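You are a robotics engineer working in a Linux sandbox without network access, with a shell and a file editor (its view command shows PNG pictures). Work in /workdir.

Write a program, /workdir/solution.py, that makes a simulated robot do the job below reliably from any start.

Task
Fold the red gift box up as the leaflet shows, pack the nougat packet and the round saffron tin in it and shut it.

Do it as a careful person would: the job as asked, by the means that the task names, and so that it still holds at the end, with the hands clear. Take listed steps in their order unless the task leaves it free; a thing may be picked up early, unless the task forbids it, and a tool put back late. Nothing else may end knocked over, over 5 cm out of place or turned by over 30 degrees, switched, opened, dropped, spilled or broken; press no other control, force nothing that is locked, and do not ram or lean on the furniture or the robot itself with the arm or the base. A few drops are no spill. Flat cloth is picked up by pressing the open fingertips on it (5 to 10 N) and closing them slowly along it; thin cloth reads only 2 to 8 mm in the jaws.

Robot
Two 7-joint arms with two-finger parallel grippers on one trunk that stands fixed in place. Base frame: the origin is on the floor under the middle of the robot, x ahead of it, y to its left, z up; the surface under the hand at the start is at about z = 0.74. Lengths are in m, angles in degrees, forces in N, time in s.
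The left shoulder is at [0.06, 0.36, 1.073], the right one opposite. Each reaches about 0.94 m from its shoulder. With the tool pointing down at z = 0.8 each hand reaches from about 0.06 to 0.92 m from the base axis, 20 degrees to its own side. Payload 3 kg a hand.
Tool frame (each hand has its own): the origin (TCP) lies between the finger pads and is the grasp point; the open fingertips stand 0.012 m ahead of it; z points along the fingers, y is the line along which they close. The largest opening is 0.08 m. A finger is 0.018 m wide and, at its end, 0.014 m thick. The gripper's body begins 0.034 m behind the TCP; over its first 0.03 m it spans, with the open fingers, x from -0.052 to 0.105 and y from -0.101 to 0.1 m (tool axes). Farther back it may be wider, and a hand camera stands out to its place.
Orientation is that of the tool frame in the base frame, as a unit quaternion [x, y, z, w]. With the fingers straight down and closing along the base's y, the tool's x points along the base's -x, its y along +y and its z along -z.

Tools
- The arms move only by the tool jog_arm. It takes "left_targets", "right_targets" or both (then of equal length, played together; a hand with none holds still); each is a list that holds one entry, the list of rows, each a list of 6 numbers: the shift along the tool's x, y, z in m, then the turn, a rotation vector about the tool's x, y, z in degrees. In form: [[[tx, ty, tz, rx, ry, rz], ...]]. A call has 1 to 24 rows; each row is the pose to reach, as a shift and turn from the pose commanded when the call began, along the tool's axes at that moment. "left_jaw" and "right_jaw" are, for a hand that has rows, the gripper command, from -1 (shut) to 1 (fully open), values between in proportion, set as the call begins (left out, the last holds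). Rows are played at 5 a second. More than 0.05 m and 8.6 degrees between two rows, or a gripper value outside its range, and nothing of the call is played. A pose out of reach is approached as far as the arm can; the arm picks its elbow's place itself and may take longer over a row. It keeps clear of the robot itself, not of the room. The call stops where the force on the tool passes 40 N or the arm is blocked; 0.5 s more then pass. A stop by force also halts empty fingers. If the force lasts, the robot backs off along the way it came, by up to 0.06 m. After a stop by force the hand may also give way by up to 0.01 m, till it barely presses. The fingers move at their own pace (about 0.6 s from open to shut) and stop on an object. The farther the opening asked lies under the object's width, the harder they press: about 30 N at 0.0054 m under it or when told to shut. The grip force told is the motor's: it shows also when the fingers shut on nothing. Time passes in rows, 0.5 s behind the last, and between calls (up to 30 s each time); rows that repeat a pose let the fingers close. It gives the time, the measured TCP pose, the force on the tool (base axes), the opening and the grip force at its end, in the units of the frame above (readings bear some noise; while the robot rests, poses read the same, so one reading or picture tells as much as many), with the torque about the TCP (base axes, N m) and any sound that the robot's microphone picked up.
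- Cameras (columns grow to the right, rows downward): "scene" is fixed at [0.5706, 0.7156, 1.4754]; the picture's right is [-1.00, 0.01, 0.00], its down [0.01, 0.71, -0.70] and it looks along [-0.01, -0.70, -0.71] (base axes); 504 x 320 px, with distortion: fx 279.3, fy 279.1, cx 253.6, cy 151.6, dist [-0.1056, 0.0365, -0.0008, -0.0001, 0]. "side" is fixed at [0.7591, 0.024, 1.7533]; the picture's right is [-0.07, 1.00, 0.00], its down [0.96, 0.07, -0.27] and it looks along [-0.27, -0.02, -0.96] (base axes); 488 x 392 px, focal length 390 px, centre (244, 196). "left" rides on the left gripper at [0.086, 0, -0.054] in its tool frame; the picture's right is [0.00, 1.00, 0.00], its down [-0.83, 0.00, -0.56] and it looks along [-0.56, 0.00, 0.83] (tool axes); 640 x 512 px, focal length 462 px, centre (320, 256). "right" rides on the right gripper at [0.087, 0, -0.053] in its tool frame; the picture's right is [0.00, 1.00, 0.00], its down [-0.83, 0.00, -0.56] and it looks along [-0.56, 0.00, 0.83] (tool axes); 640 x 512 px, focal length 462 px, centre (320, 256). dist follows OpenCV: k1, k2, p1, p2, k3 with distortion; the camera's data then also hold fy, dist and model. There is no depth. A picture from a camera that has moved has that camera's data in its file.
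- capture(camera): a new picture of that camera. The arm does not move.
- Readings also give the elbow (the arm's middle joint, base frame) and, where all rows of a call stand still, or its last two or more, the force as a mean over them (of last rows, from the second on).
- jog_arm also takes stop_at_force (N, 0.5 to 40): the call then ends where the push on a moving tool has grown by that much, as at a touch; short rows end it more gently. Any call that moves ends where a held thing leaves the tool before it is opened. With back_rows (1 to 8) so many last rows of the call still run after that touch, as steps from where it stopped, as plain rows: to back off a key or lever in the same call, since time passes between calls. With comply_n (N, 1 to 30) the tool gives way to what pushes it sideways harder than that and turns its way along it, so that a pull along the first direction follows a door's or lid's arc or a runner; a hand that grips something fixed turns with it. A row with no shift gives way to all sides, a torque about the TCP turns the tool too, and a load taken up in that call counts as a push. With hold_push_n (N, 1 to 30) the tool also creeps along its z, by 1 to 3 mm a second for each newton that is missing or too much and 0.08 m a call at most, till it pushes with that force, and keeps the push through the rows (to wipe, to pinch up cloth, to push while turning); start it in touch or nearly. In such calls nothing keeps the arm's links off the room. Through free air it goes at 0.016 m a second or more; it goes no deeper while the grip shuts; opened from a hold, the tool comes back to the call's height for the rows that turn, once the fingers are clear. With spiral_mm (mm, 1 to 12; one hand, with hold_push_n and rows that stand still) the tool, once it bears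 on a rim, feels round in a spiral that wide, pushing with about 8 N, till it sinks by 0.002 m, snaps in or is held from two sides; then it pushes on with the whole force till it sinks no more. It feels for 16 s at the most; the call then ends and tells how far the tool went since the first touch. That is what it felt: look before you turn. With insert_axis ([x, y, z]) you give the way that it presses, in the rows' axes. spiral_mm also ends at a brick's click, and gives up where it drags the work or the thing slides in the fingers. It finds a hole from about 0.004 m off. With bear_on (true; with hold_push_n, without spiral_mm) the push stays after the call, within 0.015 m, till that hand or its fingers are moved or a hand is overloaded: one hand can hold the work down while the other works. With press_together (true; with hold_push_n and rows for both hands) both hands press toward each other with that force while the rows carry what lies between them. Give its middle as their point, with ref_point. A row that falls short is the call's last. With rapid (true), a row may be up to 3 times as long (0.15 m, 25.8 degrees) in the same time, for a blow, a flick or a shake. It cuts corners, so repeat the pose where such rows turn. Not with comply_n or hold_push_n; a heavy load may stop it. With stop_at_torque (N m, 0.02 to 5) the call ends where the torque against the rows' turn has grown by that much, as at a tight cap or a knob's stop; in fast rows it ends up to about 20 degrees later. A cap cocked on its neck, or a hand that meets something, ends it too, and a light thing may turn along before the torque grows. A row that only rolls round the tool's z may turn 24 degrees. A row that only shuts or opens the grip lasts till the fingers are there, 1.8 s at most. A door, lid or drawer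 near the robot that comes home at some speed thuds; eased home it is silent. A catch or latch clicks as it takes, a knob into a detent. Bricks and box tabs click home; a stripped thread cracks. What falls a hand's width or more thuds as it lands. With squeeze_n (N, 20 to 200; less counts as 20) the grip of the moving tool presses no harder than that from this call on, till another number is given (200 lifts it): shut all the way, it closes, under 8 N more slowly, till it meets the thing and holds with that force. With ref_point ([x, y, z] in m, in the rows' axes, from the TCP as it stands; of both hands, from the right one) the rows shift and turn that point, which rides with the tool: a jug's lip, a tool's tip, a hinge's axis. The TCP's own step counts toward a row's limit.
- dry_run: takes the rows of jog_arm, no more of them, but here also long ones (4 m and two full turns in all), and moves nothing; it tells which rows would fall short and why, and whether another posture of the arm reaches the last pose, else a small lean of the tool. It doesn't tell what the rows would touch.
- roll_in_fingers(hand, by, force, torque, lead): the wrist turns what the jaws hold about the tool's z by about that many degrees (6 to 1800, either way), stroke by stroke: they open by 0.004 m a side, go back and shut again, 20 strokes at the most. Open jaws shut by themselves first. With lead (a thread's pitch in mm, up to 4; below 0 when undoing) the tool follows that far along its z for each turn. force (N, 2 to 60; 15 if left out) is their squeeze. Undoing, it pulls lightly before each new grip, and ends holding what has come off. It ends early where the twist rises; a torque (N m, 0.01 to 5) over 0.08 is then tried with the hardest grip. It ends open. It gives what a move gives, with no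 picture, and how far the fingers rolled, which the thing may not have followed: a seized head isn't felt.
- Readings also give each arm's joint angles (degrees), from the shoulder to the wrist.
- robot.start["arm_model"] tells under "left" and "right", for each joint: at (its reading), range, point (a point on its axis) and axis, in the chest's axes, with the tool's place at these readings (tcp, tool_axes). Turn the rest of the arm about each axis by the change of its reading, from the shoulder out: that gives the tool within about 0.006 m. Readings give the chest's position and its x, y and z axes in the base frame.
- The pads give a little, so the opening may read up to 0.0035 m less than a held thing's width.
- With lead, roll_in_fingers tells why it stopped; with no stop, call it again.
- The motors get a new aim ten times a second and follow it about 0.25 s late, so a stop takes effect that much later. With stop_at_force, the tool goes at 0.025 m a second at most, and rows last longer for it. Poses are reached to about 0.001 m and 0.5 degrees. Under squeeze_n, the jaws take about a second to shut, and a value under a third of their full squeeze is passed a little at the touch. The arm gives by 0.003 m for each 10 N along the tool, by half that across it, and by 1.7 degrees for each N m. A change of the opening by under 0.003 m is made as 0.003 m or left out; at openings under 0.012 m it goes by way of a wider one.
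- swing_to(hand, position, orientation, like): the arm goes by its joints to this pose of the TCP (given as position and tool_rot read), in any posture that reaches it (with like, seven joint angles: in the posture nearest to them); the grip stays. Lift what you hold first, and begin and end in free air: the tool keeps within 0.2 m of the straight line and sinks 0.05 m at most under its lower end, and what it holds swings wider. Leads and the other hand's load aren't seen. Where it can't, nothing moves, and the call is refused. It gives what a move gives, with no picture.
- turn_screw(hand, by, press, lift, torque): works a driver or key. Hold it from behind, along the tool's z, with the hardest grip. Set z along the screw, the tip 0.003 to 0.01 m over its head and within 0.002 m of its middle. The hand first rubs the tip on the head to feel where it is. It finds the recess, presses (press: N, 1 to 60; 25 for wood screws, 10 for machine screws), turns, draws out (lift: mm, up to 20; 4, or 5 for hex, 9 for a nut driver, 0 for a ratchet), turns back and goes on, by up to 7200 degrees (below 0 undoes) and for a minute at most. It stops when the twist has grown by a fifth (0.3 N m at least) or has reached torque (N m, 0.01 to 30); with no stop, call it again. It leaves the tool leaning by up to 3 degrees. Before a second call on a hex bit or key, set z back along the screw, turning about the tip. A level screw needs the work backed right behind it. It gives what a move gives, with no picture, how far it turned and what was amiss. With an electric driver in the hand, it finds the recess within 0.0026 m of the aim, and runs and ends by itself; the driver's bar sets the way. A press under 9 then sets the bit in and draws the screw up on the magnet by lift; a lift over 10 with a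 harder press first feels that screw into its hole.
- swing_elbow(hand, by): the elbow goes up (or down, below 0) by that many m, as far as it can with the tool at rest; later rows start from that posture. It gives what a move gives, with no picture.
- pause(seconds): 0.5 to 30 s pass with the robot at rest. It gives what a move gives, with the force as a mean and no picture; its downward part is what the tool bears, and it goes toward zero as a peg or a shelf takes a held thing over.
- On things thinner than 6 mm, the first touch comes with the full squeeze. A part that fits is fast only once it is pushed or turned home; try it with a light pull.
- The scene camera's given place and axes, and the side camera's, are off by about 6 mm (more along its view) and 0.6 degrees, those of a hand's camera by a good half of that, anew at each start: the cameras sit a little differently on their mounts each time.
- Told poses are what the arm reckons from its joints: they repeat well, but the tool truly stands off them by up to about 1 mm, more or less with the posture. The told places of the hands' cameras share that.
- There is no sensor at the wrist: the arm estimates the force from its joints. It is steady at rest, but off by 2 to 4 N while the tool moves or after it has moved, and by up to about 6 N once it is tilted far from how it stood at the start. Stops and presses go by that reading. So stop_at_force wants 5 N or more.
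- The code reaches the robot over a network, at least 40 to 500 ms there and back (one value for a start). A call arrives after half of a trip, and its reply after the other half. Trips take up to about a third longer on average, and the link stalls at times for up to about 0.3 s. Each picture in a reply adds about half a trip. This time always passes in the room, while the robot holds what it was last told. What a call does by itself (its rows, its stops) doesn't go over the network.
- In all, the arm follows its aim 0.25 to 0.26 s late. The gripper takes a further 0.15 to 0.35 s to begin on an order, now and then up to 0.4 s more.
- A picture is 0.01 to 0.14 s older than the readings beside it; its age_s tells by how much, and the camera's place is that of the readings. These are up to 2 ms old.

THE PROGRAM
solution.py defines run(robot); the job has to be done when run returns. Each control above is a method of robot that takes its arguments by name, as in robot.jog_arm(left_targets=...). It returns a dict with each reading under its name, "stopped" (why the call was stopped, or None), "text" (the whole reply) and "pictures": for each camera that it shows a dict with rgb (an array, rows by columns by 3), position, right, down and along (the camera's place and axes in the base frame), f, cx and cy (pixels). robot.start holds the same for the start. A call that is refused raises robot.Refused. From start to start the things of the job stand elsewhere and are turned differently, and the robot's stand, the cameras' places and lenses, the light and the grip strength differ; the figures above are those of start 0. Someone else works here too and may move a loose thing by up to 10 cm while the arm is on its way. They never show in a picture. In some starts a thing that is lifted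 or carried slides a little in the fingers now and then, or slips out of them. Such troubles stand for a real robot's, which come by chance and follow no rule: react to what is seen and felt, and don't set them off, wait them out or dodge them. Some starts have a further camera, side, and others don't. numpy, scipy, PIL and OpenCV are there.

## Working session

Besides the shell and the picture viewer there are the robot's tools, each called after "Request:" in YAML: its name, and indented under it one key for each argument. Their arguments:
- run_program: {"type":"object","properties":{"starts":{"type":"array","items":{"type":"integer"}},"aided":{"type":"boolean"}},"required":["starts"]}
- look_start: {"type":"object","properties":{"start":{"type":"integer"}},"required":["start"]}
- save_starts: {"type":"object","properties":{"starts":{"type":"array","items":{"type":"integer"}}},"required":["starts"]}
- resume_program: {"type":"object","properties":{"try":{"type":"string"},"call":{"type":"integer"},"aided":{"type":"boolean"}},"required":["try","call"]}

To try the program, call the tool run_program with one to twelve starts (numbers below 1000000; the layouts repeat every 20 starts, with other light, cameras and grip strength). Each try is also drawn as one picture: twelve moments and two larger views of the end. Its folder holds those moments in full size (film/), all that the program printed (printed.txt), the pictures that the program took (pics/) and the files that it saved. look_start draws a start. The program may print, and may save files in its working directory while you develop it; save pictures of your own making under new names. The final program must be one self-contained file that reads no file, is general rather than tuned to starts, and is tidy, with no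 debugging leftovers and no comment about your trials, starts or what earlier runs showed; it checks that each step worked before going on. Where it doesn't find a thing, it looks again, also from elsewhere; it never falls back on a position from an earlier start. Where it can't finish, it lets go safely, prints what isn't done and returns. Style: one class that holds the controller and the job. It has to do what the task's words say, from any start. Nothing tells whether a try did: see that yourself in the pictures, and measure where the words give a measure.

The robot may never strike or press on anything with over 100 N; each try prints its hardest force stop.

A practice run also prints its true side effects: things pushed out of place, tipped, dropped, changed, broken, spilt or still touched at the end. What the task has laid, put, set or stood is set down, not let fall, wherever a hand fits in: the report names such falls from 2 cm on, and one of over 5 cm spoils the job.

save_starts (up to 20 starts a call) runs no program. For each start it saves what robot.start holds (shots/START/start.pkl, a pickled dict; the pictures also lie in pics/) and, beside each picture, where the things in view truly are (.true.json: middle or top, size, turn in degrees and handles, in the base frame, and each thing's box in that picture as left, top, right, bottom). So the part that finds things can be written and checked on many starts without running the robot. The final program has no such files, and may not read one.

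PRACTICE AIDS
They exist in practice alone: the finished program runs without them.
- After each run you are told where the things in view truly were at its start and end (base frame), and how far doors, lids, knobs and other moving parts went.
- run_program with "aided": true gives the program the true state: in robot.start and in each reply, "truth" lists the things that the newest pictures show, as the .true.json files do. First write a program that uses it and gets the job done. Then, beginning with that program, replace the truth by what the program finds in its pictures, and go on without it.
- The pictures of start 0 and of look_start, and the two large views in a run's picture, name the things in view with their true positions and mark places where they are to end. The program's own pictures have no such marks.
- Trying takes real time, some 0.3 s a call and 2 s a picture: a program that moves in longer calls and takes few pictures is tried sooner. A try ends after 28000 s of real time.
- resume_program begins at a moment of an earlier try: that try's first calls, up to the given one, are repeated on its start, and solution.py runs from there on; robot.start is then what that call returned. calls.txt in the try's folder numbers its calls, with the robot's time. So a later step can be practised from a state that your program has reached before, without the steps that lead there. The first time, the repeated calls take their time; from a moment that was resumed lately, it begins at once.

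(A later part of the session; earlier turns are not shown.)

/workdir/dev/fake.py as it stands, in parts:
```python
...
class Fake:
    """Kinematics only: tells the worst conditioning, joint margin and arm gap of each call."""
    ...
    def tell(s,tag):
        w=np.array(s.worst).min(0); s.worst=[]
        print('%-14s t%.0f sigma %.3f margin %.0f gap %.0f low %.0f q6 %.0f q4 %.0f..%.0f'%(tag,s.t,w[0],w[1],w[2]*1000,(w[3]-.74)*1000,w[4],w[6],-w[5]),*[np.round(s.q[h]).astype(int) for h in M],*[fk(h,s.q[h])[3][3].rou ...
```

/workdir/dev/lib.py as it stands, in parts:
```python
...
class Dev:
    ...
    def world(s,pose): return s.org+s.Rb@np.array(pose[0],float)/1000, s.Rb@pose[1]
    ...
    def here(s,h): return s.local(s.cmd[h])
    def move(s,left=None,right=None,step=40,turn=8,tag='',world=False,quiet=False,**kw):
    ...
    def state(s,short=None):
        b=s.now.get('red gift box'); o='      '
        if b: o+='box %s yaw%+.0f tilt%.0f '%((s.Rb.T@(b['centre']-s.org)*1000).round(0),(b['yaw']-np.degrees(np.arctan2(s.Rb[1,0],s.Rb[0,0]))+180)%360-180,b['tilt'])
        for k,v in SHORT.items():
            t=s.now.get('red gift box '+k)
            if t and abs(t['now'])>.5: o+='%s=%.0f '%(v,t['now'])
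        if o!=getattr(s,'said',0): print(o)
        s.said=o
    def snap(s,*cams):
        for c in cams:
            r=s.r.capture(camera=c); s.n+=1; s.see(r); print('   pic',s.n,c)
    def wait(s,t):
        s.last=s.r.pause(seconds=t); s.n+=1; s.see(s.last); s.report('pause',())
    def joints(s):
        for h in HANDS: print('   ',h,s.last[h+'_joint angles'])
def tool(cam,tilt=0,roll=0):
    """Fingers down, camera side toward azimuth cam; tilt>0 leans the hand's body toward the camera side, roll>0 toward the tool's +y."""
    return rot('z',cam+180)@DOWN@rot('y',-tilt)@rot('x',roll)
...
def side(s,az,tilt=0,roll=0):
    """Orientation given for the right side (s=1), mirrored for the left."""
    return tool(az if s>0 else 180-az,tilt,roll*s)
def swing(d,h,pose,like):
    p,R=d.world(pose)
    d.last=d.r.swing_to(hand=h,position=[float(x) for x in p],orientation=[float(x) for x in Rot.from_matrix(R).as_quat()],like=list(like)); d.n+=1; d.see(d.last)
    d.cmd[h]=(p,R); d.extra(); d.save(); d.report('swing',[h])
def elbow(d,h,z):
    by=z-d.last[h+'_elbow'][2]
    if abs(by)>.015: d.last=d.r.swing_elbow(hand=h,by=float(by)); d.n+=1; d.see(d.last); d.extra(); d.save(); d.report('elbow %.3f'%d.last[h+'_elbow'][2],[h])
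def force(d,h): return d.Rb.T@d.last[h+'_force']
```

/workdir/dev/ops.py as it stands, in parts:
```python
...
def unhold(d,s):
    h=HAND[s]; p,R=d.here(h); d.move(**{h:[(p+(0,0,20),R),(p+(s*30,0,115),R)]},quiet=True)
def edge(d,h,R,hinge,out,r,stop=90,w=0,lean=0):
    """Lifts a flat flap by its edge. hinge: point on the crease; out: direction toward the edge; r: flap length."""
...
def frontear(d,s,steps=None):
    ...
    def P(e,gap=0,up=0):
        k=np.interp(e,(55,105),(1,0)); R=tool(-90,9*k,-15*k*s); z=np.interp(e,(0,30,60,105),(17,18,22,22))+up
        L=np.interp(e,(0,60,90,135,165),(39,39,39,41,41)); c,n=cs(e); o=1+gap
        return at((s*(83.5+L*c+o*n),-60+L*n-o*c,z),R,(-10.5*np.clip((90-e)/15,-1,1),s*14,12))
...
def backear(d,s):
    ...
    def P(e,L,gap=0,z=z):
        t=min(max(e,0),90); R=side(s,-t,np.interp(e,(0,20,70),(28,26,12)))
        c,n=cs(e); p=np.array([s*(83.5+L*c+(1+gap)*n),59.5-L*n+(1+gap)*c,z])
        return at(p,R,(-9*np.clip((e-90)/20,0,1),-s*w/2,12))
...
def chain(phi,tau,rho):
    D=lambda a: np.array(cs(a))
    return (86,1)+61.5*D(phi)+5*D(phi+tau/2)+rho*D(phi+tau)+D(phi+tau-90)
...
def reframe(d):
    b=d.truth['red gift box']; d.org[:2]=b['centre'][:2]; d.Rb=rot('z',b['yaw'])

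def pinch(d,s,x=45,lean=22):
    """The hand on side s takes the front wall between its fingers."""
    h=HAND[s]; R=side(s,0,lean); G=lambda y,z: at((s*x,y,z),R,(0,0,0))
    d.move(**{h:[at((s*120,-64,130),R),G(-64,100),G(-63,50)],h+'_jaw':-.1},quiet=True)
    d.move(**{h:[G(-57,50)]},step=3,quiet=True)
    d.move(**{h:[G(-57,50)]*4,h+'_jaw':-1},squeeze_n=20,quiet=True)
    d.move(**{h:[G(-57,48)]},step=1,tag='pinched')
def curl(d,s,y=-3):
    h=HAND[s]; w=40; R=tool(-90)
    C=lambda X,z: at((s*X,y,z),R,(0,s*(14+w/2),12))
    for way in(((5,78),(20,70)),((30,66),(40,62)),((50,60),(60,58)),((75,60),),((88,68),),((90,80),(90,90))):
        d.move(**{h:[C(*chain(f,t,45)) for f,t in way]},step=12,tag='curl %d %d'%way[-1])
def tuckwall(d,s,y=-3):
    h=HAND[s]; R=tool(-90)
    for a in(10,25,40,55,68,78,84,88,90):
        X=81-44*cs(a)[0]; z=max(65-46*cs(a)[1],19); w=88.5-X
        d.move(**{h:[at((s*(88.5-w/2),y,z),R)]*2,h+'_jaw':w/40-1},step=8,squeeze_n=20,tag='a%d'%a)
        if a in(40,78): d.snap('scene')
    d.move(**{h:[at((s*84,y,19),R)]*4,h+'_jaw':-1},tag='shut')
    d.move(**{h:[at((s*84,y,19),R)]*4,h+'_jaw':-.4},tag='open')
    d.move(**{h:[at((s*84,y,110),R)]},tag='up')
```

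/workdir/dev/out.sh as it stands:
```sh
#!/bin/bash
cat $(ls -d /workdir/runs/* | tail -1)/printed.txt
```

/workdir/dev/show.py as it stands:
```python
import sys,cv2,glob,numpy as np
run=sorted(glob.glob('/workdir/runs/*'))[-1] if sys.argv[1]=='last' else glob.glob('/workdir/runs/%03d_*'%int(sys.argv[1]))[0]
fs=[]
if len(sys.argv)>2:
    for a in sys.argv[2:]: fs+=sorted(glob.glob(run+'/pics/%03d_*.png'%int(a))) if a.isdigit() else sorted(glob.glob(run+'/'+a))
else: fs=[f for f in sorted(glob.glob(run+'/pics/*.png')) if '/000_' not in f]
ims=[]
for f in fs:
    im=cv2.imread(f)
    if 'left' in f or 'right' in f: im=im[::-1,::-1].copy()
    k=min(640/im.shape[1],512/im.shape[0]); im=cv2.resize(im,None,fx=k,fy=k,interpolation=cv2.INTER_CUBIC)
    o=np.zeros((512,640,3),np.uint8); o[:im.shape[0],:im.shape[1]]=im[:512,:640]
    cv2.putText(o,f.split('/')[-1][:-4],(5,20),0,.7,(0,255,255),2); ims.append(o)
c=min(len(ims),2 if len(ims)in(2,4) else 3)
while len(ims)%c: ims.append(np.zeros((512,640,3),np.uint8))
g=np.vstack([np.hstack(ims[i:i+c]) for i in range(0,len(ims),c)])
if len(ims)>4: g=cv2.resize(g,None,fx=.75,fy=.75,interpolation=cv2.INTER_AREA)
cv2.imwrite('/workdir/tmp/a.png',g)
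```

Request:
resume_program:
  try: "057_start13"
  call: 151
  aided: true

```text
start 13: the program ran to its end; ended at 412 s after 12 calls; force stops 0; side effects: gift box front is still touched; picture: runs/058_start13/film.png
truly, at the start (base frame, m): red gift box middle [0.472, 0.203, 0.741], turned -7.0 degrees; nougat packet middle [0.494, -0.176, 0.759], turned 118.0 degrees; red gift box inside top [0.473, 0.207, 0.742], turned -7.0 degrees; round saffron tin middle [0.576, -0.125, 0.758], turned 130.0 degrees; gift board middle [0.532, -0.152, 0.744], turned 122.0 degrees; red gift box back wall middle [0.483, 0.29, 0.741], turned to -0.0 degrees (shut 90.0, open 0.0); red gift box lid middle [0.494, 0.375, 0.741], turned to 0.0 degrees (shut 90.0, open 0.0); red gift box right back ear middle [0.59, 0.274, 0.741], turned to 0.0 degrees (shut 90.0, open 0.0); red gift box left back ear middle [0.376, 0.302, 0.741], turned to 0.0 degrees (shut 90.0, open 0.0); red gift box right lid wing middle [0.595, 0.363, 0.741], turned to 0.0 degrees (shut 90.0, open 0.0); red gift box right outer wall middle [0.588, 0.188, 0.741], turned to -0.0 degrees (shut 90.0, open 0.0); red gift box left lid wing middle [0.395, 0.389, 0.741], turned to 0.0 degrees (shut 90.0, open 0.0); red gift box right front ear middle [0.568, 0.105, 0.741], turned to -0.0 degrees (shut 90.0, open 0.0); red gift box left outer wall middle [0.356, 0.218, 0.741], turned to -0.0 degrees (shut 90.0, open 0.0); red gift box right wall top middle [0.621, 0.184, 0.741], turned to 0.0 degrees (shut 90.0, open 0.0); red gift box tuck flap middle [0.505, 0.457, 0.741], turned to -0.0 degrees (shut 90.0, open 0.0)
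truly, at the end (base frame, m): red gift box middle [0.561, 0.275, 0.741], turned -84.0 degrees; nougat packet middle [0.494, -0.176, 0.759], turned 118.0 degrees; red gift box inside top [0.565, 0.275, 0.742], turned -84.0 degrees; round saffron tin middle [0.576, -0.125, 0.758], turned 130.0 degrees; red gift box right front ear middle [0.537, 0.193, 0.77], turned to 100.1 degrees (shut 90.0, open 0.0); red gift box front wall middle [0.505, 0.269, 0.772], turned to 89.9 degrees (shut 90.0, open 0.0); red gift box left inner wall middle [0.551, 0.369, 0.804], turned to 72.3 degrees (shut 90.0, open 0.0); red gift box left lid wing middle [0.614, 0.381, 0.859], turned to 1.3 degrees (shut 90.0, open 0.0); red gift box left wall top middle [0.548, 0.398, 0.792], turned to 38.8 degrees (shut 90.0, open 0.0); red gift box left front ear middle [0.521, 0.355, 0.77], turned to 89.5 degrees (shut 90.0, open 0.0); red gift box left back ear middle [0.587, 0.363, 0.773], turned to 86.6 degrees (shut 90.0, open 0.0); red gift box left outer wall middle [0.55, 0.379, 0.766], turned to 51.6 degrees (shut 90.0, open 0.0); red gift box right outer wall middle [0.572, 0.158, 0.741], turned to 0.1 degrees (shut 90.0, open 0.0); red gift box lid middle [0.625, 0.281, 0.857], turned to 5.9 degrees (shut 90.0, open 0.0); red gift box back wall middle [0.62, 0.281, 0.772], turned to 83.2 degrees (shut 90.0, open 0.0); red gift box right wall top middle [0.576, 0.125, 0.741], turned to -0.4 degrees (shut 90.0, open 0.0)
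truly, parts that move: red gift box back wall turns from 90 (shut) to 0 (open) degrees: -0 at the start, -0 to 83.2 on the way, 83.2 at the end; red gift box lid turns from 90 (shut) to 0 (open) degrees: 0 at the start, 0 to 6 on the way, 5.9 at the end; red gift box right back ear turns from 90 (shut) to 0 (open) degrees: 0 at the start, 0 to 0 on the way, 0 at the end; red gift box left back ear turns from 90 (shut) to 0 (open) degrees: 0 at the start, 0 to 90 on the way, 86.6 at the end; red gift box right lid wing turns from 90 (shut) to 0 (open) degrees: 0 at the start, 0 to 3.9 on the way, 3.9 at the end; red gift box right outer wall turns from 90 (shut) to 0 (open) degrees: -0 at the start, -0 to 0.1 on the way, 0.1 at the end; red gift box left lid wing turns from 90 (shut) to 0 (open) degrees: 0 at the start, 0 to 1.3 on the way, 1.3 at the end; red gift box right front ear turns from 90 (shut) to 0 (open) degrees: -0 at the start, -0 to 100.1 on the way, 100.1 at the end
state restored
   pic 1 side
#2 394s z10 | l p[-84  -3  31] e[-0.2  0.3  9.1] F[ 1 -4 25] w8.1
      box [-1. -1.  1.] yaw+0 tilt0 F=90 B=83 lid=6 LFe=90 RFe=100 LBe=90 Lo=90 Li=105 Lw=1 Rw=4 
#3 396s z9 | l p[-84  -3  31] e[-0.2  0.3 10. ] F[ 1 -4 27] w8.1
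#4 397s z8 | l p[-84  -3  31] e[-0.1  0.4 11. ] F[ 0 -5 30] w8.1
#5 398s z7 | l p[-84  -3  31] e[-0.1  0.4 12. ] F[ 0 -6 32] w8.1
#6 400s z6 | l p[-84  -3  31] e[-0.1  0.4 13. ] F[ 0 -7 38] w8.1
      box [-1. -1.  1.] yaw+0 tilt0 F=90 B=83 lid=6 LFe=90 RFe=100 LBe=90 Lo=90 Li=104 Lw=1 Rw=4 
#7 404s pause
   pic 8 side
#9 407s shut | l p[-84  -3  31] e[-0.2  0.4 12.9] F[ 1 -5 35] w7.0
      box [-1. -1.  1.] yaw+0 tilt0 F=90 B=83 lid=6 LFe=90 RFe=100 LBe=90 Lo=90 Li=105 Lw=1 Rw=4 
#10 410s open | l p[-84  -2  32] e[-0.   0.7 13.7] F[0 0 3] w24.4
      box [0. 0. 1.] yaw+0 tilt0 F=90 B=83 lid=6 LFe=90 RFe=100 LBe=89 Lo=89 Li=101 Lw=1 Rw=4 
#11 411s up | l p[-85  -3 122] e[-1.4  0.2 -0.2] F[1 0 0] w24.4
      box [0. 0. 1.] yaw+0 tilt0 F=90 B=83 lid=6 LFe=90 RFe=100 LBe=87 Lo=52 Li=72 Lw=1 Rw=4 
   pic 12 left
      box [0. 0. 1.] yaw+0 tilt0 F=90 B=83 lid=6 LFe=90 RFe=100 LBe=87 Lo=52 Lt=39 Li=72 Lw=1
```

```bash
cd /workdir; python3 - <<'EOF'
import re
s=open('dev/ops.py').read()
s=s.replace("d.move(**{h:[at((s*120,-64,130),R),G(-64,100),G(-63,50)],h+'_jaw':-.1},quiet=True)","d.move(**{h:[at((s*200,-70,120),R),G(-66,100),G(-63,50)],h+'_jaw':-.1},quiet=True)")
s=s[:s.index('def tuckwall')]+'''def tuckwall(d,s,y=-3):
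    h=HAND[s]; R=tool(-90)
    for a in(10,35,55,70,82,90):
        X=81-44*cs(a)[0]; z=max(65-46*cs(a)[1],21); w=88.5-X+(a==90)*.5
        d.move(**{h:[at((s*(88-w/2),y,z),R)]*2,h+'_jaw':w/40-1},step=8,squeeze_n=20,tag='a%d'%a)
    for z in(18,15,13,11,9,7):
        d.move(**{h:[at((s*84,y,z),R)]*2},step=1.5,tag='z%d'%z)
        if force(d,h)[2]>28: break
    d.move(**{h:[at((s*84,y,z),R)]*4,h+'_jaw':-1},tag='shut')
    d.move(**{h:[at((s*84,y,z),R)]*4,h+'_jaw':-.4},tag='open')
    d.move(**{h:[at((s*84,y,110),R)]},tag='up')
def sidelift(d,s,y=-20):
    h=HAND[s]; w=40; R=tool(-90)
    C=lambda X,z: at((s*X,y,z),R,(0,s*(14+w/2),12))
    d.move(**{h:[C(220,260),C(220,60)],h+'_jaw':w/40-1},quiet=True)
    if s<0: elbow(d,h,1.21)
    edge(d,h,R,(s*150,y),(s,0,0),60.5,80,w)
'''
open('dev/ops.py','w').write(s)
EOF
cat > solution.py <<'EOF'
import sys; sys.path.insert(0,'/workdir')
from dev.ops import *
def run(robot):
    d=Dev(robot); d.snap('side'); reframe(d)
    unhold(d,1); pinch(d,1); sidelift(d,-1); curl(d,-1); d.snap('side'); tuckwall(d,-1)
    d.snap('left'); d.state()
EOF
```

```text
(no output)
```

Request:
resume_program:
  try: "053_start13"
  call: 104
  aided: true

```text
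start 13: the program ran to its end; ended at 393 s after 42 calls; force stops 0; side effects: gift box front is still touched; picture: runs/059_start13/film.png
truly, at the start (base frame, m): red gift box middle [0.472, 0.203, 0.741], turned -7.0 degrees; nougat packet middle [0.494, -0.176, 0.759], turned 118.0 degrees; red gift box inside top [0.473, 0.207, 0.742], turned -7.0 degrees; round saffron tin middle [0.576, -0.125, 0.758], turned 130.0 degrees; gift board middle [0.532, -0.152, 0.744], turned 122.0 degrees; red gift box back wall middle [0.483, 0.29, 0.741], turned to -0.0 degrees (shut 90.0, open 0.0); red gift box lid middle [0.494, 0.375, 0.741], turned to 0.0 degrees (shut 90.0, open 0.0); red gift box right back ear middle [0.59, 0.274, 0.741], turned to 0.0 degrees (shut 90.0, open 0.0); red gift box left back ear middle [0.376, 0.302, 0.741], turned to 0.0 degrees (shut 90.0, open 0.0); red gift box right lid wing middle [0.595, 0.363, 0.741], turned to 0.0 degrees (shut 90.0, open 0.0); red gift box right outer wall middle [0.588, 0.188, 0.741], turned to -0.0 degrees (shut 90.0, open 0.0); red gift box left lid wing middle [0.395, 0.389, 0.741], turned to 0.0 degrees (shut 90.0, open 0.0); red gift box right front ear middle [0.568, 0.105, 0.741], turned to -0.0 degrees (shut 90.0, open 0.0); red gift box left outer wall middle [0.356, 0.218, 0.741], turned to -0.0 degrees (shut 90.0, open 0.0); red gift box right wall top middle [0.621, 0.184, 0.741], turned to 0.0 degrees (shut 90.0, open 0.0); red gift box tuck flap middle [0.505, 0.457, 0.741], turned to -0.0 degrees (shut 90.0, open 0.0)
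truly, at the end (base frame, m): red gift box middle [0.561, 0.275, 0.741], turned -84.0 degrees; nougat packet middle [0.494, -0.176, 0.759], turned 118.0 degrees; red gift box inside top [0.565, 0.275, 0.742], turned -84.0 degrees; round saffron tin middle [0.576, -0.125, 0.758], turned 130.0 degrees; red gift box right front ear middle [0.537, 0.193, 0.77], turned to 100.1 degrees (shut 90.0, open 0.0); red gift box front wall middle [0.505, 0.269, 0.772], turned to 89.9 degrees (shut 90.0, open 0.0); red gift box left wall top middle [0.552, 0.358, 0.803], turned to 86.7 degrees (shut 90.0, open 0.0); red gift box left lid wing middle [0.606, 0.381, 0.859], turned to 1.2 degrees (shut 90.0, open 0.0); red gift box left inner wall middle [0.552, 0.355, 0.773], turned to 92.6 degrees (shut 90.0, open 0.0); red gift box left outer wall middle [0.552, 0.36, 0.772], turned to 89.6 degrees (shut 90.0, open 0.0); red gift box left front ear middle [0.521, 0.355, 0.77], turned to 89.5 degrees (shut 90.0, open 0.0); red gift box left back ear middle [0.585, 0.361, 0.772], turned to 89.5 degrees (shut 90.0, open 0.0); red gift box right outer wall middle [0.573, 0.158, 0.741], turned to 0.2 degrees (shut 90.0, open 0.0); red gift box lid middle [0.617, 0.281, 0.858], turned to 5.9 degrees (shut 90.0, open 0.0); red gift box back wall middle [0.618, 0.281, 0.772], turned to 87.1 degrees (shut 90.0, open 0.0); red gift box tuck flap middle [0.612, 0.28, 0.94], turned to -0.3 degrees (shut 90.0, open 0.0)
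truly, parts that move: red gift box back wall turns from 90 (shut) to 0 (open) degrees: -0 at the start, -0 to 87.1 on the way, 87.1 at the end; red gift box lid turns from 90 (shut) to 0 (open) degrees: 0 at the start, 0 to 6.9 on the way, 5.9 at the end; red gift box right back ear turns from 90 (shut) to 0 (open) degrees: 0 at the start, 0 to 84.8 on the way, 84.7 at the end; red gift box left back ear turns from 90 (shut) to 0 (open) degrees: 0 at the start, 0 to 90.1 on the way, 89.5 at the end; red gift box right lid wing turns from 90 (shut) to 0 (open) degrees: 0 at the start, 0 to 4 on the way, 3.9 at the end; red gift box right outer wall turns from 90 (shut) to 0 (open) degrees: -0 at the start, -0 to 0.2 on the way, 0.2 at the end; red gift box left lid wing turns from 90 (shut) to 0 (open) degrees: 0 at the start, 0 to 1.3 on the way, 1.2 at the end; red gift box right front ear turns from 90 (shut) to 0 (open) degrees: -0 at the start, -0 to 100.2 on the way, 100.1 at the end
1.0
      box [0. 0. 1.] yaw+0 tilt0 F=90 B=80 lid=6 RFe=100 LBe=90 RBe=85 Lo=90 Lt=12 Li=93 Lw=1 Rw=4 
#28 369s a35 | l p[-67  -3  50] e[-0.6  0.3 -0.4] F[-1  1  0] w43.2
      box [0. 0. 1.] yaw+0 tilt0 F=90 B=81 lid=6 RFe=100 LBe=89 RBe=85 Lo=88 Lt=10 Li=118 Lw=1 Rw=4 
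#29 370s a55 | l p[-72  -3  39] e[-0.4  0.4 -0.2] F[0 1 1] w32.8
      box [0. 0. 1.] yaw+0 tilt0 F=90 B=81 lid=6 RFe=100 LBe=90 RBe=85 Lo=90 Lt=12 Li=134 Lw=1 Rw=4 
#30 372s a70 | l p[-78  -3  33] e[-0.9 -0.1 -0.3] F[0 1 0] w23.2
      box [0. 0. 1.] yaw+0 tilt0 F=90 B=81 lid=6 RFe=100 LBe=90 RBe=85 Lo=90 Lt=29 Li=130 Lw=1 Rw=4 
#31 374s a82 | l p[-82  -3  33] e[-0.8  0.2  0. ] F[ 0  1 -1] w11.6
      box [-1.  0.  1.] yaw+0 tilt0 F=90 B=81 lid=6 RFe=100 LBe=90 RBe=85 Lo=90 Lt=45 Li=127 Lw=1 Rw=4 
#32 376s a90 | l p[-84  -3  33] e[ 0.1 -0.3  0.1] F[ 0  1 -1] w8.7
      box [-1. -1.  1.] yaw+0 tilt0 F=90 B=81 lid=6 RFe=100 LBe=90 RBe=85 Lo=90 Lt=52 Li=125 Lw=1 Rw=4 
#33 378s z18 | l p[-84  -3  32] e[-0.4  0.3  2.5] F[-1 -1  7] w9.0
      box [-1.  0.  1.] yaw+0 tilt0 F=90 B=82 lid=6 RFe=100 LBe=90 RBe=85 Lo=90 Lt=52 Li=125 Lw=1 Rw=4 
#34 379s z15 | l p[-84  -3  32] e[-0.3  0.4  5.2] F[ 0 -2 14] w8.7
      box [-1.  0.  1.] yaw+0 tilt0 F=90 B=82 lid=6 RFe=100 LBe=90 RBe=85 Lo=90 Lt=57 Li=121 Lw=1 Rw=4 
#35 381s z13 | l p[-84  -2  32] e[-0.3  0.5  6.7] F[ 0 -2 17] w8.7
      box [-1.  0.  1.] yaw+0 tilt0 F=90 B=82 lid=6 RFe=100 LBe=90 RBe=85 Lo=90 Lt=65 Li=114 Lw=1 Rw=4 
#36 382s z11 | l p[-84  -3  31] e[0.3 0.3 8.2] F[-1 -4 22] w8.7
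      box [-1.  0.  1.] yaw+0 tilt0 F=90 B=83 lid=6 RFe=100 LBe=90 RBe=85 Lo=90 Lt=73 Li=106 Lw=1 Rw=4 
#37 384s z9 | l p[-84  -3  31] e[ 0.4  0.4 10.2] F[-1 -5 25] w8.7
      box [-1.  0.  1.] yaw+0 tilt0 F=90 B=83 lid=6 RFe=100 LBe=90 RBe=85 Lo=90 Lt=73 Li=105 Lw=1 Rw=4 
#38 386s z7 | l p[-83  -3  31] e[ 0.7  0.5 12.1] F[-2 -6 30] w8.7
#39 388s shut | l p[-84  -2  30] e[-0.4  0.6 11.1] F[-3 -5 29] w6.4
      box [0. 0. 1.] yaw+0 tilt0 F=90 B=84 lid=6 RFe=100 LBe=90 RBe=85 Lo=90 Lt=87 Li=94 Lw=1 Rw=4 
   >> heard: click, click
#40 391s open | l p[-84  -2  30] e[-0.2  0.7 11.2] F[-1  2  0] w24.4
      box [0. 0. 1.] yaw+0 tilt0 F=90 B=87 lid=6 RFe=100 LBe=90 RBe=85 Lo=90 Lt=87 Li=93 Lw=1 Rw=4 
#41 392s up | l p[-85  -3 121] e[-1.  -0.3 -0.7] F[ 0 -1 -3] w24.4
      box [0. 0. 1.] yaw+0 tilt0 F=90 B=87 lid=6 RFe=100 LBe=90 RBe=85 Lo=90 Lt=87 Li=93 Lw=1 
   pic 42 left
      box [0. 0. 1.] yaw+0 tilt0 F=90 B=87 lid=6 LFe=90 RFe=100 RBe=85 Lo=90 Lt=87 Li=93 Lw=1
```

```bash
cd /workdir; dev/out.sh | head -24; tail -12 runs/053_start13/printed.txt; python3 dev/show.py last
```

```text
state restored
   pic 1 side
#6 326s pinched | r p[ 45 -57  50] e[0.1 0.2 1.9] F[ 3 -1  2] w2.0
      box [-0. -1.  1.] yaw+0 tilt0 F=90 B=81 lid=6 LFe=96 RFe=100 LBe=88 RBe=85 Rw=4 
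#8 331s elbow 1.213 | l p[-255  -20   72] e[-1.1  0.2 -0.3] F[ 2  3 -2] w40.0
      box [0. 0. 1.] yaw+0 tilt0 F=90 B=81 lid=6 LFe=96 RFe=100 RBe=85 Rw=4 
edge z0 0.4 f0 0.0  65:0.2 64:0.7 63:2.4 62:3.9
#16 346s first | l p[-238  -20   47] e[-2.5  0.4  0.8] F[-6  1  1] w39.1
      box [ 2. -0.  1.] yaw+0 tilt0 F=90 B=81 lid=6 LFe=96 RFe=100 RBe=85 Lt=14 Li=16 Rw=4 
#17 349s off | l p[-256  -20   14] e[-1.3 -0.1 -0.2] F[1 0 2] w40.0
      box [ 1. -0.  1.] yaw+0 tilt0 F=90 B=81 lid=6 LFe=96 RFe=100 RBe=85 Li=4 Rw=4 
#18 351s bite | l p[-248  -20   13] e[-2.   0.5 -0.3] F[-4  1  1] w39.7
#19 354s lifted | l p[-197  -20   69] e[-0.7 -0.   0.2] F[-1  3  0] w40.0
      box [ 1. -0.  1.] yaw+0 tilt0 F=90 B=81 LFe=96 RFe=100 LBe=88 RBe=85 Lo=1 Lt=13 Li=67 Lw=1 
#20 356s curl 20 70 | l p[-183   -3   83] e[-1.  -0.2 -0.3] F[ 0  1 -2] w40.0
      box [1. 1. 1.] yaw+0 tilt0 F=90 B=81 LFe=96 RFe=100 LBe=88 RBe=85 Lo=18 Lt=11 Li=63 Lw=1 
#21 358s curl 40 62 | l p[-161   -3  101] e[-1.  -0.5 -0.3] F[0 1 0] w40.0
      box [0. 0. 1.] yaw+0 tilt0 F=90 B=81 LFe=96 RFe=100 LBe=88 RBe=85 Lo=36 Lt=10 Li=59 Lw=1 
#22 360s curl 60 58 | l p[-132   -3  111] e[-1.4 -0.4 -0.3] F[0 2 1] w40.0
      box [0. 0. 1.] yaw+0 tilt0 F=90 B=81 LFe=96 RFe=100 LBe=88 RBe=85 Lo=55 Lt=9 Li=58 Lw=1 
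#23 361s curl 75 60 | l p[-105   -3  109] e[-1.4  0.  -0.5] F[0 1 0] w40.0
      box [0. 0. 1.] yaw+0 tilt0 F=90 B=81 lid=6 LFe=96 RFe=100 LBe=88 RBe=85 Lo=69 Lt=10 Li=61 Lw=1 
#24 363s curl 88 68 | l p[-79  -3  98] e[-0.7 -0.1  0.3] F[-2  1  0] w40.0
      box [0. 0. 1.] yaw+0 tilt0 F=90 B=81 lid=6 LFe=96 RFe=100 LBe=88 RBe=85 Lo=83 Lt=11 Li=66 Lw=1 
#64 290s elbow 1.207 | l p[-195    0  122] e[0.2 0.1 0.4] F[ 1 -1 -1] w76.3
#66 298s front pushed | l p[-41 -70  50] e[-0.7 -0.   0. ] F[ 0  1 -1] w0.0
      box [-2.  7.  1.] yaw+1 tilt0 F=81 B=75 LFe=96 RFe=100 LBe=88 RBe=85 Rw=4 
#67 301s front eased | l p[-41 -82  50] e[-1.1  0.1  0.4] F[-1  0 -1] w0.0
#69 309s back pushed | l p[-41  41 207] e[-0.9  0.1  0.3] F[0 3 0] w0.0
      box [-2.  7.  1.] yaw+1 tilt0 F=81 B=92 lid=11 RFe=100 LBe=88 RBe=85 Lw=1 Rw=4 
#70 312s back eased | l p[-41 100 206] e[-0.6 -0.5 -0.6] F[ 0  0 -2] w0.0
      box [-2.  7.  1.] yaw+1 tilt0 F=81 B=86 lid=7 RFe=100 LBe=88 RBe=85 Lw=1 Rw=4 
#71 313s up | l p[-41 111 272] e[-0.5  0.2  0.1] F[0 1 0] w0.0
      box [-2.  7.  1.] yaw+1 tilt0 F=81 B=86 lid=7 LFe=96 RFe=100 RBe=85 Lw=1 Rw=4 
   pic 72 scene
   pic 73 side
```

View /workdir/tmp/a.png

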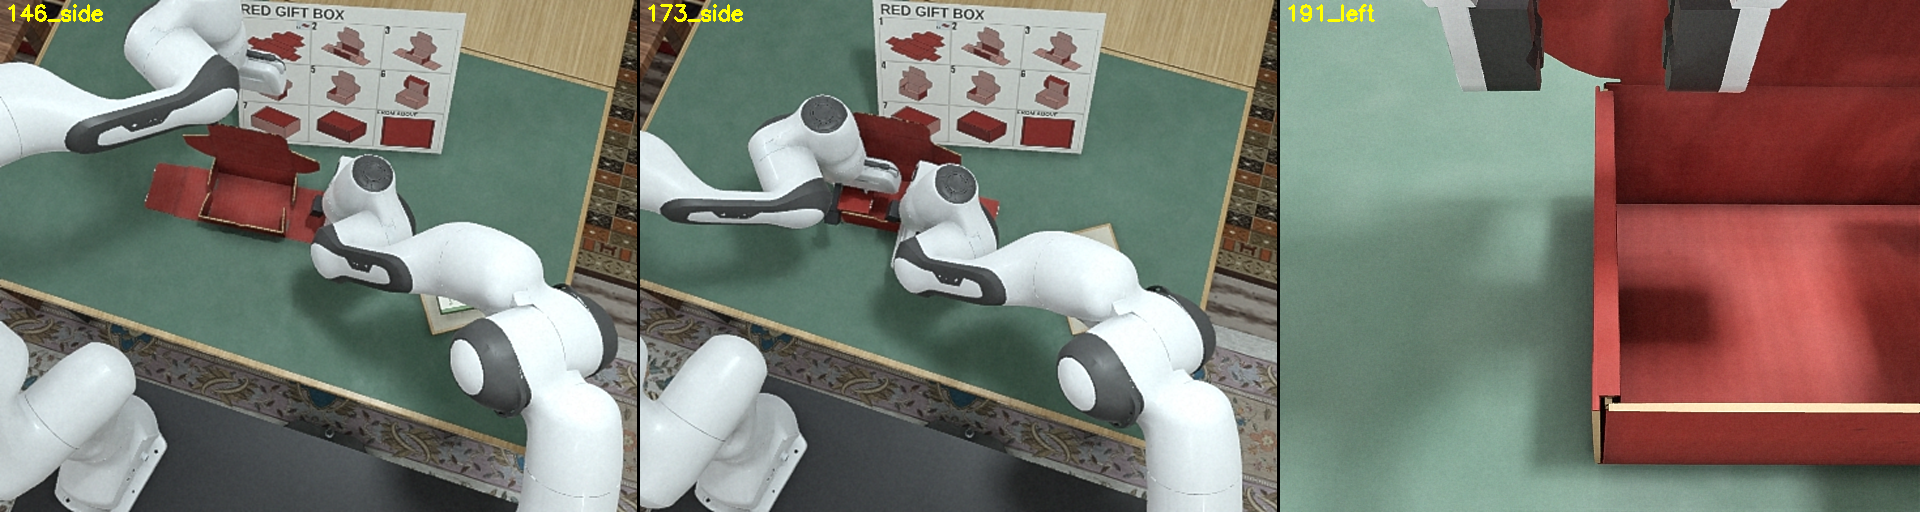

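```bash
cd /workdir; cat > solution.py <<'EOF'
import sys; sys.path.insert(0,'/workdir')
from dev.ops import *
def run(robot):
    d=Dev(robot); d.snap('side'); reframe(d); d.state()
    unhold(d,1); d.state(); d.wait(2)
    s=1;x=45;h='right'; R=side(s,0,22); G=lambda y,z: at((s*x,y,z),R,(0,0,0))
    d.move(**{h:[at((s*200,-70,120),R)],h+'_jaw':-.1})
    d.move(**{h:[G(-66,100)]})
    d.move(**{h:[G(-63,50)]})
    d.move(**{h:[G(-57,50)]},step=3)
    d.move(**{h:[G(-57,50)]*4,h+'_jaw':-1},squeeze_n=20)
    d.move(**{h:[G(-57,48)]},step=1,tag='pinched')
    d.snap('scene')
EOF
```

```text
(no output)
```

Request:
resume_program:
  try: "053_start13"
  call: 104
  aided: true

```text
start 13: the program ran to its end; ended at 331 s after 10 calls; force stops 0; side effects: gift box front is still touched; picture: runs/060_start13/film.png
truly, at the start (base frame, m): red gift box middle [0.472, 0.203, 0.741], turned -7.0 degrees; nougat packet middle [0.494, -0.176, 0.759], turned 118.0 degrees; red gift box inside top [0.473, 0.207, 0.742], turned -7.0 degrees; round saffron tin middle [0.576, -0.125, 0.758], turned 130.0 degrees; gift board middle [0.532, -0.152, 0.744], turned 122.0 degrees; red gift box back wall middle [0.483, 0.29, 0.741], turned to -0.0 degrees (shut 90.0, open 0.0); red gift box lid middle [0.494, 0.375, 0.741], turned to 0.0 degrees (shut 90.0, open 0.0); red gift box right back ear middle [0.59, 0.274, 0.741], turned to 0.0 degrees (shut 90.0, open 0.0); red gift box left back ear middle [0.376, 0.302, 0.741], turned to 0.0 degrees (shut 90.0, open 0.0); red gift box right lid wing middle [0.595, 0.363, 0.741], turned to 0.0 degrees (shut 90.0, open 0.0); red gift box right outer wall middle [0.588, 0.188, 0.741], turned to -0.0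 degrees (shut 90.0, open 0.0); red gift box left lid wing middle [0.395, 0.389, 0.741], turned to 0.0 degrees (shut 90.0, open 0.0); red gift box right front ear middle [0.568, 0.105, 0.741], turned to -0.0 degrees (shut 90.0, open 0.0); red gift box left outer wall middle [0.356, 0.218, 0.741], turned to -0.0 degrees (shut 90.0, open 0.0); red gift box right wall top middle [0.621, 0.184, 0.741], turned to 0.0 degrees (shut 90.0, open 0.0); red gift box tuck flap middle [0.505, 0.457, 0.741], turned to -0.0 degrees (shut 90.0, open 0.0)
truly, at the end (base frame, m): red gift box middle [0.561, 0.275, 0.741], turned -84.0 degrees; nougat packet middle [0.494, -0.176, 0.759], turned 118.0 degrees; red gift box inside top [0.565, 0.275, 0.742], turned -84.0 degrees; round saffron tin middle [0.576, -0.125, 0.758], turned 130.0 degrees; red gift box right front ear middle [0.537, 0.193, 0.77], turned to 100.1 degrees (shut 90.0, open 0.0); red gift box front wall middle [0.505, 0.269, 0.772], turned to 90.0 degrees (shut 90.0, open 0.0); red gift box tuck flap middle [0.635, 0.283, 0.939], turned to -0.3 degrees (shut 90.0, open 0.0); red gift box right back ear middle [0.606, 0.193, 0.774], turned to 84.7 degrees (shut 90.0, open 0.0); red gift box right outer wall middle [0.573, 0.158, 0.741], turned to 0.0 degrees (shut 90.0, open 0.0); red gift box back wall middle [0.621, 0.281, 0.772], turned to 80.4 degrees (shut 90.0, open 0.0); red gift box right wall top middle [0.576, 0.125, 0.741], turned to -0.4 degrees (shut 90.0, open 0.0); red gift box left front ear middle [0.521, 0.352, 0.77], turned to 96.1 degrees (shut 90.0, open 0.0); red gift box lid middle [0.63, 0.282, 0.857], turned to 6.0 degrees (shut 90.0, open 0.0); red gift box right lid wing middle [0.639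, 0.182, 0.858], turned to 3.9 degrees (shut 90.0, open 0.0); red gift box right inner wall middle [0.58, 0.093, 0.741], turned to 0.4 degrees (shut 90.0, open 0.0); red gift box left back ear middle [0.588, 0.362, 0.774], turned to 87.9 degrees (shut 90.0, open 0.0)
truly, parts that move: red gift box back wall turns from 90 (shut) to 0 (open) degrees: -0 at the start, -0 to 85.6 on the way, 80.4 at the end; red gift box lid turns from 90 (shut) to 0 (open) degrees: 0 at the start, 0 to 6.9 on the way, 6 at the end; red gift box right back ear turns from 90 (shut) to 0 (open) degrees: 0 at the start, 0 to 84.8 on the way, 84.7 at the end; red gift box left back ear turns from 90 (shut) to 0 (open) degrees: 0 at the start, 0 to 88 on the way, 87.9 at the end; red gift box right lid wing turns from 90 (shut) to 0 (open) degrees: 0 at the start, 0 to 4 on the way, 3.9 at the end; red gift box right outer wall turns from 90 (shut) to 0 (open) degrees: -0 at the start, -0 to -0 on the way, 0 at the end; red gift box left lid wing turns from 90 (shut) to 0 (open) degrees: 0 at the start, 0 to 1.3 on the way, 1.3 at the end; red gift box right front ear turns from 90 (shut) to 0 (open) degrees: -0 at the start, -0 to 100.2 on the way, 100.1 at the end
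state restored
   pic 1 side
      box [0. 0. 1.] yaw+0 tilt0 F=81 B=86 lid=7 LFe=96 RFe=100 RBe=85 Lw=1 Rw=4 
      box [0. 0. 1.] yaw+0 tilt0 F=81 B=86 lid=7 RFe=100 LBe=88 RBe=85 Lw=1 Rw=4 
#3 319s pause
#4 321s  | r p[205 -70 131] e[ 0.3  0.1 -0.3] F[ 2  0 -1] w35.7
      box [0. 0. 1.] yaw+0 tilt0 F=81 B=86 lid=7 RFe=100 RBe=85 Lw=1 Rw=4 
#5 323s  | r p[ 46 -66 100] e[ 0.9  0.2 -0.2] F[ 2  1 -1] w35.7
      box [0. 0. 1.] yaw+0 tilt0 F=81 B=86 lid=7 LFe=96 RFe=100 LBe=88 RBe=85 Lw=1 Rw=4 
#6 324s  | r p[ 45 -63  50] e[-0.2 -0.1  0.4] F[1 0 0] w35.7
      box [0. 0. 1.] yaw+0 tilt0 F=81 B=86 lid=7 LFe=96 RFe=100 LBe=88 RBe=85 Rw=4 
#7 325s  | r p[ 45 -57  49] e[ 0.4  0.  -0.7] F[0 0 0] w35.7
#8 328s  | r p[ 45 -57  50] e[ 0.3  0.1 -0.3] F[1 0 0] w2.0
      box [-0. -1.  1.] yaw+0 tilt0 F=90 B=80 lid=6 LFe=96 RFe=100 LBe=88 RBe=85 Rw=4 
#9 330s pinched | r p[ 45 -57  50] e[0.1 0.3 1.6] F[ 2 -1  3] w2.0
      box [0. 0. 1.] yaw+0 tilt0 F=90 B=80 lid=6 LFe=96 RFe=100 LBe=88 RBe=85 Rw=4 
   pic 10 scene
```

```bash
cd /workdir; python3 - <<'EOF'
s=open('dev/ops.py').read()
a=s.index('def pinch'); b=s.index('def curl')
s=s[:a]+'''def grip_pose(s,y=-57,z=50,x=45,lean=22): return at((s*x,y,z),side(s,0,lean),(0,0,0))
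def pinch(d,s):
    """The hand on side s takes the front wall between its fingers."""
    h=HAND[s]; G=lambda y,z: grip_pose(s,y,z)
    d.move(**{h:[grip_pose(s,-70,130,170),G(-63,100),G(-61,50)],h+'_jaw':-.2},quiet=True)
    d.move(**{h:[G(-57,50)]*2,h+'_jaw':-.6},step=3,quiet=True)
    d.move(**{h:[G(-57,50)]*2,h+'_jaw':-.8},quiet=True)
    d.move(**{h:[G(-57,50)]*3,h+'_jaw':-1},squeeze_n=30,quiet=True)
    d.move(**{h:[G(-57,48)]},step=1,tag='pinched')
def unpinch(d,s):
    h=HAND[s]; G=lambda y,z: grip_pose(s,y,z)
    d.move(**{h:[G(-57,50)]*4+[G(-60,100),grip_pose(s,-70,130,170)],h+'_jaw':-.3},tag='released')
def slide(d,s,to):
    h=HAND[s]; o=HAND[-s]; o0=d.org.copy(); yaw=np.degrees(np.arctan2(d.Rb[1,0],d.Rb[0,0])); P=[]; Q=[]; pr=d.here(o); o1=np.array([*to[:2],.74])
    for t in np.linspace(0,1,7)[1:]:
        d.org=o0+(o1-o0)*t; d.Rb=rot('z',yaw+(to[2]-yaw)*t); P.append(d.world(grip_pose(s,z=50))); Q.append(d.world(pr))
    d.move(**{h:P+[d.world(grip_pose(s,z=48))],o:Q},world=True,step=10,turn=4,tag='slid')
'''+s[b:]
s=s.replace("d.move(**{h:[C(220,260),C(220,60)],h+'_jaw':w/40-1},quiet=True)","d.move(**{h:[C(220,130),C(220,60)],h+'_jaw':w/40-1},quiet=True)").replace("def sidelift(d,s,y=-20):\n    h=HAND[s]; w=40;","def sidelift(d,s,y=-20):\n    h=HAND[s]; w=0;")
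s=s.replace("def curl(d,s,y=-3):\n    h=HAND[s]; w=40; R=tool(-90)\n    C=lambda X,z: at((s*X,y,z),R,(0,s*(14+w/2),12))\n    for way in(((5,78),(20,70)),((30,66),(40,62)),((50,60),(60,58)),((75,60),),((88,68),),((90,80),(90,90))):\n        d.move(**{h:[C(*chain(f,t,45)) for f,t in way]},step=12,tag='curl %d %d'%way[-1])",
"""def curl(d,s,y=-3):
    h=HAND[s]; R=tool(-90)
    C=lambda X,z,w: at((s*X,y,z),R,(0,s*(14+w/2),12))
    d.move(**{h:[C(*chain(f,t,45),0) for f,t in((5,78),(20,70),(30,66),(40,62))]},step=12,tag='curl 40')
    for w,way in((14,((50,60),)),(28,((62,58),)),(42,((75,60),)),(52,((88,68),(90,80),(90,90)))):
        d.move(**{h:[C(*chain(f,t,45),w) for f,t in way],h+'_jaw':w/40-1},step=12,tag='curl %d %d'%way[-1])""")
open('dev/ops.py','w').write(s)
EOF
cat > tmp/dry.py <<'EOF'
import sys,io,contextlib,copy; sys.path.insert(0,'.')
from dev.ops import *; from dev.fake import *
Dev.save=lambda s:None
for st in eval(sys.argv[1]):
  print(st,file=sys.stderr)
  with contextlib.redirect_stdout(io.StringIO()):
   try:
    f=Fake(st); d=Dev(f); swing(d,'left',grip_pose(-1,-70,130,170),[95,-59,-95,149,-77,61,-15]); swing(d,'right',at((200,0,100),tool(0)),[22,53,22,94,-9,30,-62]); elbow(d,'left',1.21)
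    for n,op in(('Lpinch',lambda d:pinch(d,-1)),('RFe',lambda d:frontear(d,1)),('RBe',lambda d:backear(d,1)),('swap',lambda d:(pinch(d,1),unpinch(d,-1))),('LFe',lambda d:frontear(d,-1)),('LBe',lambda d:backear(d,-1)),('up',upright),('Lside',lambda d:(sidelift(d,-1),curl(d,-1),tuckwall(d,-1))),('swap',lambda d:(pinch(d,-1),unpinch(d,1))),('Rside',lambda d:(sidelift(d,1),curl(d,1),tuckwall(d,1)))):
        if n[0]!='R': elbow(d,'left',1.21)
        op(d); d.r.tell(n)
   except SystemExit as e: print(e,file=sys.stderr)
EOF
time python3 tmp/dry.py "[(.535,.315,-83),(.51,.31,-80)]"
```

```text
(0.535, 0.315, -83)
Lpinch         t17 sigma 0.094 margin 24 gap 189 low 160 q6 36 q4 146..150 [  90  -62 -115  146  -73   36  -48] [ 31  41  14  93 -13  47 -46] [0.13, 0.66, 1.19] [0.28, -0.2, 1.26]
RFe            t31 sigma 0.069 margin 37 gap -18 low 139 q6 8 q4 65..117 [  90  -62 -115  146  -73   36  -48] [52 40 -1 97  8 31 37] [0.13, 0.66, 1.19] [0.23, -0.15, 1.26]
RBe            t45 sigma 0.020 margin 19 gap -52 low 140 q6 15 q4 37..111 [  90  -62 -115  146  -73   36  -48] [ 60  51 -12  78   6  41  22] [0.13, 0.66, 1.19] [0.22, -0.11, 1.21]
swap           t58 sigma 0.092 margin 24 gap 40 low 162 q6 22 q4 85..150 [ 63 -60 -97 148 -55  51 -71] [ 39  54  18  87   4  25 -52] [0.01, 0.64, 1.22] [0.28, -0.15, 1.19]
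LFe            t72 sigma 0.030 margin 11 gap -18 low 141 q6 -2 q4 140..163 [  88  -25 -110  152  -37   19   18] [ 39  54  18  87   4  25 -52] [0.13, 0.52, 1.35] [0.28, -0.15, 1.19]
LBe            t89 sigma 0.102 margin 12 gap -54 low 138 q6 44 q4 119..148 [ 86 -69 -99 142 -91  58  35] [ 39  54  18  87   4  25 -52] [0.12, 0.67, 1.17] [0.28, -0.15, 1.19]
up             t109 sigma 0.102 margin 17 gap -38 low 199 q6 51 q4 92..157 [107 -51 -92 112 -53  75  40] [ 39  54  18  87   4  25 -52] [0.21, 0.57, 1.27] [0.28, -0.15, 1.19]
Lside          t170 sigma 0.120 margin 22 gap -10 low 160 q6 54 q4 116..139 [ 91 -58 -98 138 -73  61  49] [ 39  54  18  87   4  25 -52] [0.15, 0.63, 1.23] [0.28, -0.15, 1.19]
swap           t184 sigma 0.095 margin 15 gap 35 low 158 q6 23 q4 87..148 [  80  -84 -109  145  -87   57  -44] [ 23  32  26 114  11  23 -63] [0.08, 0.69, 1.08] [0.26, -0.24, 1.3]
Rside          t242 sigma 0.058 margin 34 gap -10 low 160 q6 23 q4 58..114 [  80  -84 -109  145  -87   57  -44] [56 54 -8 67  7 59 40] [0.08, 0.69, 1.08] [0.24, -0.12, 1.19]
(0.51, 0.31, -80)
Lpinch         t17 sigma 0.084 margin 18 gap 189 low 157 q6 33 q4 150..156 [  87  -60 -116  150  -77   33  -42] [ 31  39  15  97 -13  46 -48] [0.12, 0.65, 1.2] [0.27, -0.21, 1.27]
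RFe            t31 sigma 0.076 margin 39 gap -18 low 139 q6 6 q4 73..120 [  87  -60 -116  150  -77   33  -42] [ 52  38   0 102   8  29  34] [0.12, 0.65, 1.2] [0.22, -0.16, 1.27]
RBe            t45 sigma 0.045 margin 26 gap -54 low 142 q6 14 q4 49..114 [  87  -60 -116  150  -77   33  -42] [ 66  49 -17  84  13  38  16] [0.12, 0.65, 1.2] [0.2, -0.11, 1.22]
swap           t56 sigma 0.085 margin 18 gap 40 low 159 q6 22 q4 90..156 [ 55 -61 -95 154 -58  51 -67] [ 44  51  14  92  14  24 -61] [-0.03, 0.64, 1.22] [0.26, -0.14, 1.21]
LFe            t70 sigma 0.013 margin -10 gap -18 low 137 q6 -15 q4 144..168 [  79  -26 -104  157  -46   19   26] [ 44  51  14  92  14  24 -61] [0.11, 0.53, 1.35] [0.26, -0.14, 1.21]
LBe            t87 sigma 0.099 margin 14 gap -54 low 136 q6 43 q4 126..154 [ 81 -71 -98 147 -94  60  40] [ 44  51  14  92  14  24 -61] [0.1, 0.67, 1.17] [0.26, -0.14, 1.21]
up             t107 sigma 0.109 margin 13 gap -38 low 199 q6 53 q4 99..161 [101 -52 -87 118 -55  75  45] [ 44  51  14  92  14  24 -61] [0.19, 0.59, 1.27] [0.26, -0.14, 1.21]
Lside          t168 sigma 0.122 margin 23 gap -10 low 160 q6 56 q4 122..144 [ 86 -61 -96 144 -76  64  54] [ 44  51  14  92  14  24 -61] [0.12, 0.64, 1.22] [0.26, -0.14, 1.21]
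swap           t180 sigma 0.089 margin 18 gap 35 low 156 q6 24 q4 92..154 [  77  -81 -111  150  -90   54  -39] [ 29  29  20 117  21  24 -72] [0.07, 0.69, 1.09] [0.24, -0.23, 1.31]
Rside          t238 sigma 0.071 margin 38 gap -10 low 160 q6 24 q4 67..117 [  77  -81 -111  150  -90   54  -39] [ 61  50 -13  74  12  57  36] [0.07, 0.69, 1.09] [0.22, -0.11, 1.21]

real	0m10.736s
user	0m10.675s
sys	0m0.126s
```

```bash
cd /workdir; cat > solution.py <<'EOF'
import sys; sys.path.insert(0,'/workdir')
from dev.ops import *
def run(robot):
    d=Dev(robot); d.snap('side'); d.showq=True
    d.move(left=[at((-170,-40,140),tool(-90))],quiet=True)
    pinch(d,-1); unpinch(d,1); slide(d,-1,(.50,.315,-78)); elbow(d,'left',1.21)
    sidelift(d,1); d.showq=False; curl(d,1); d.snap('side'); tuckwall(d,1)
    d.snap('right'); d.state(); d.joints()
EOF
```

```text
(no output)
```

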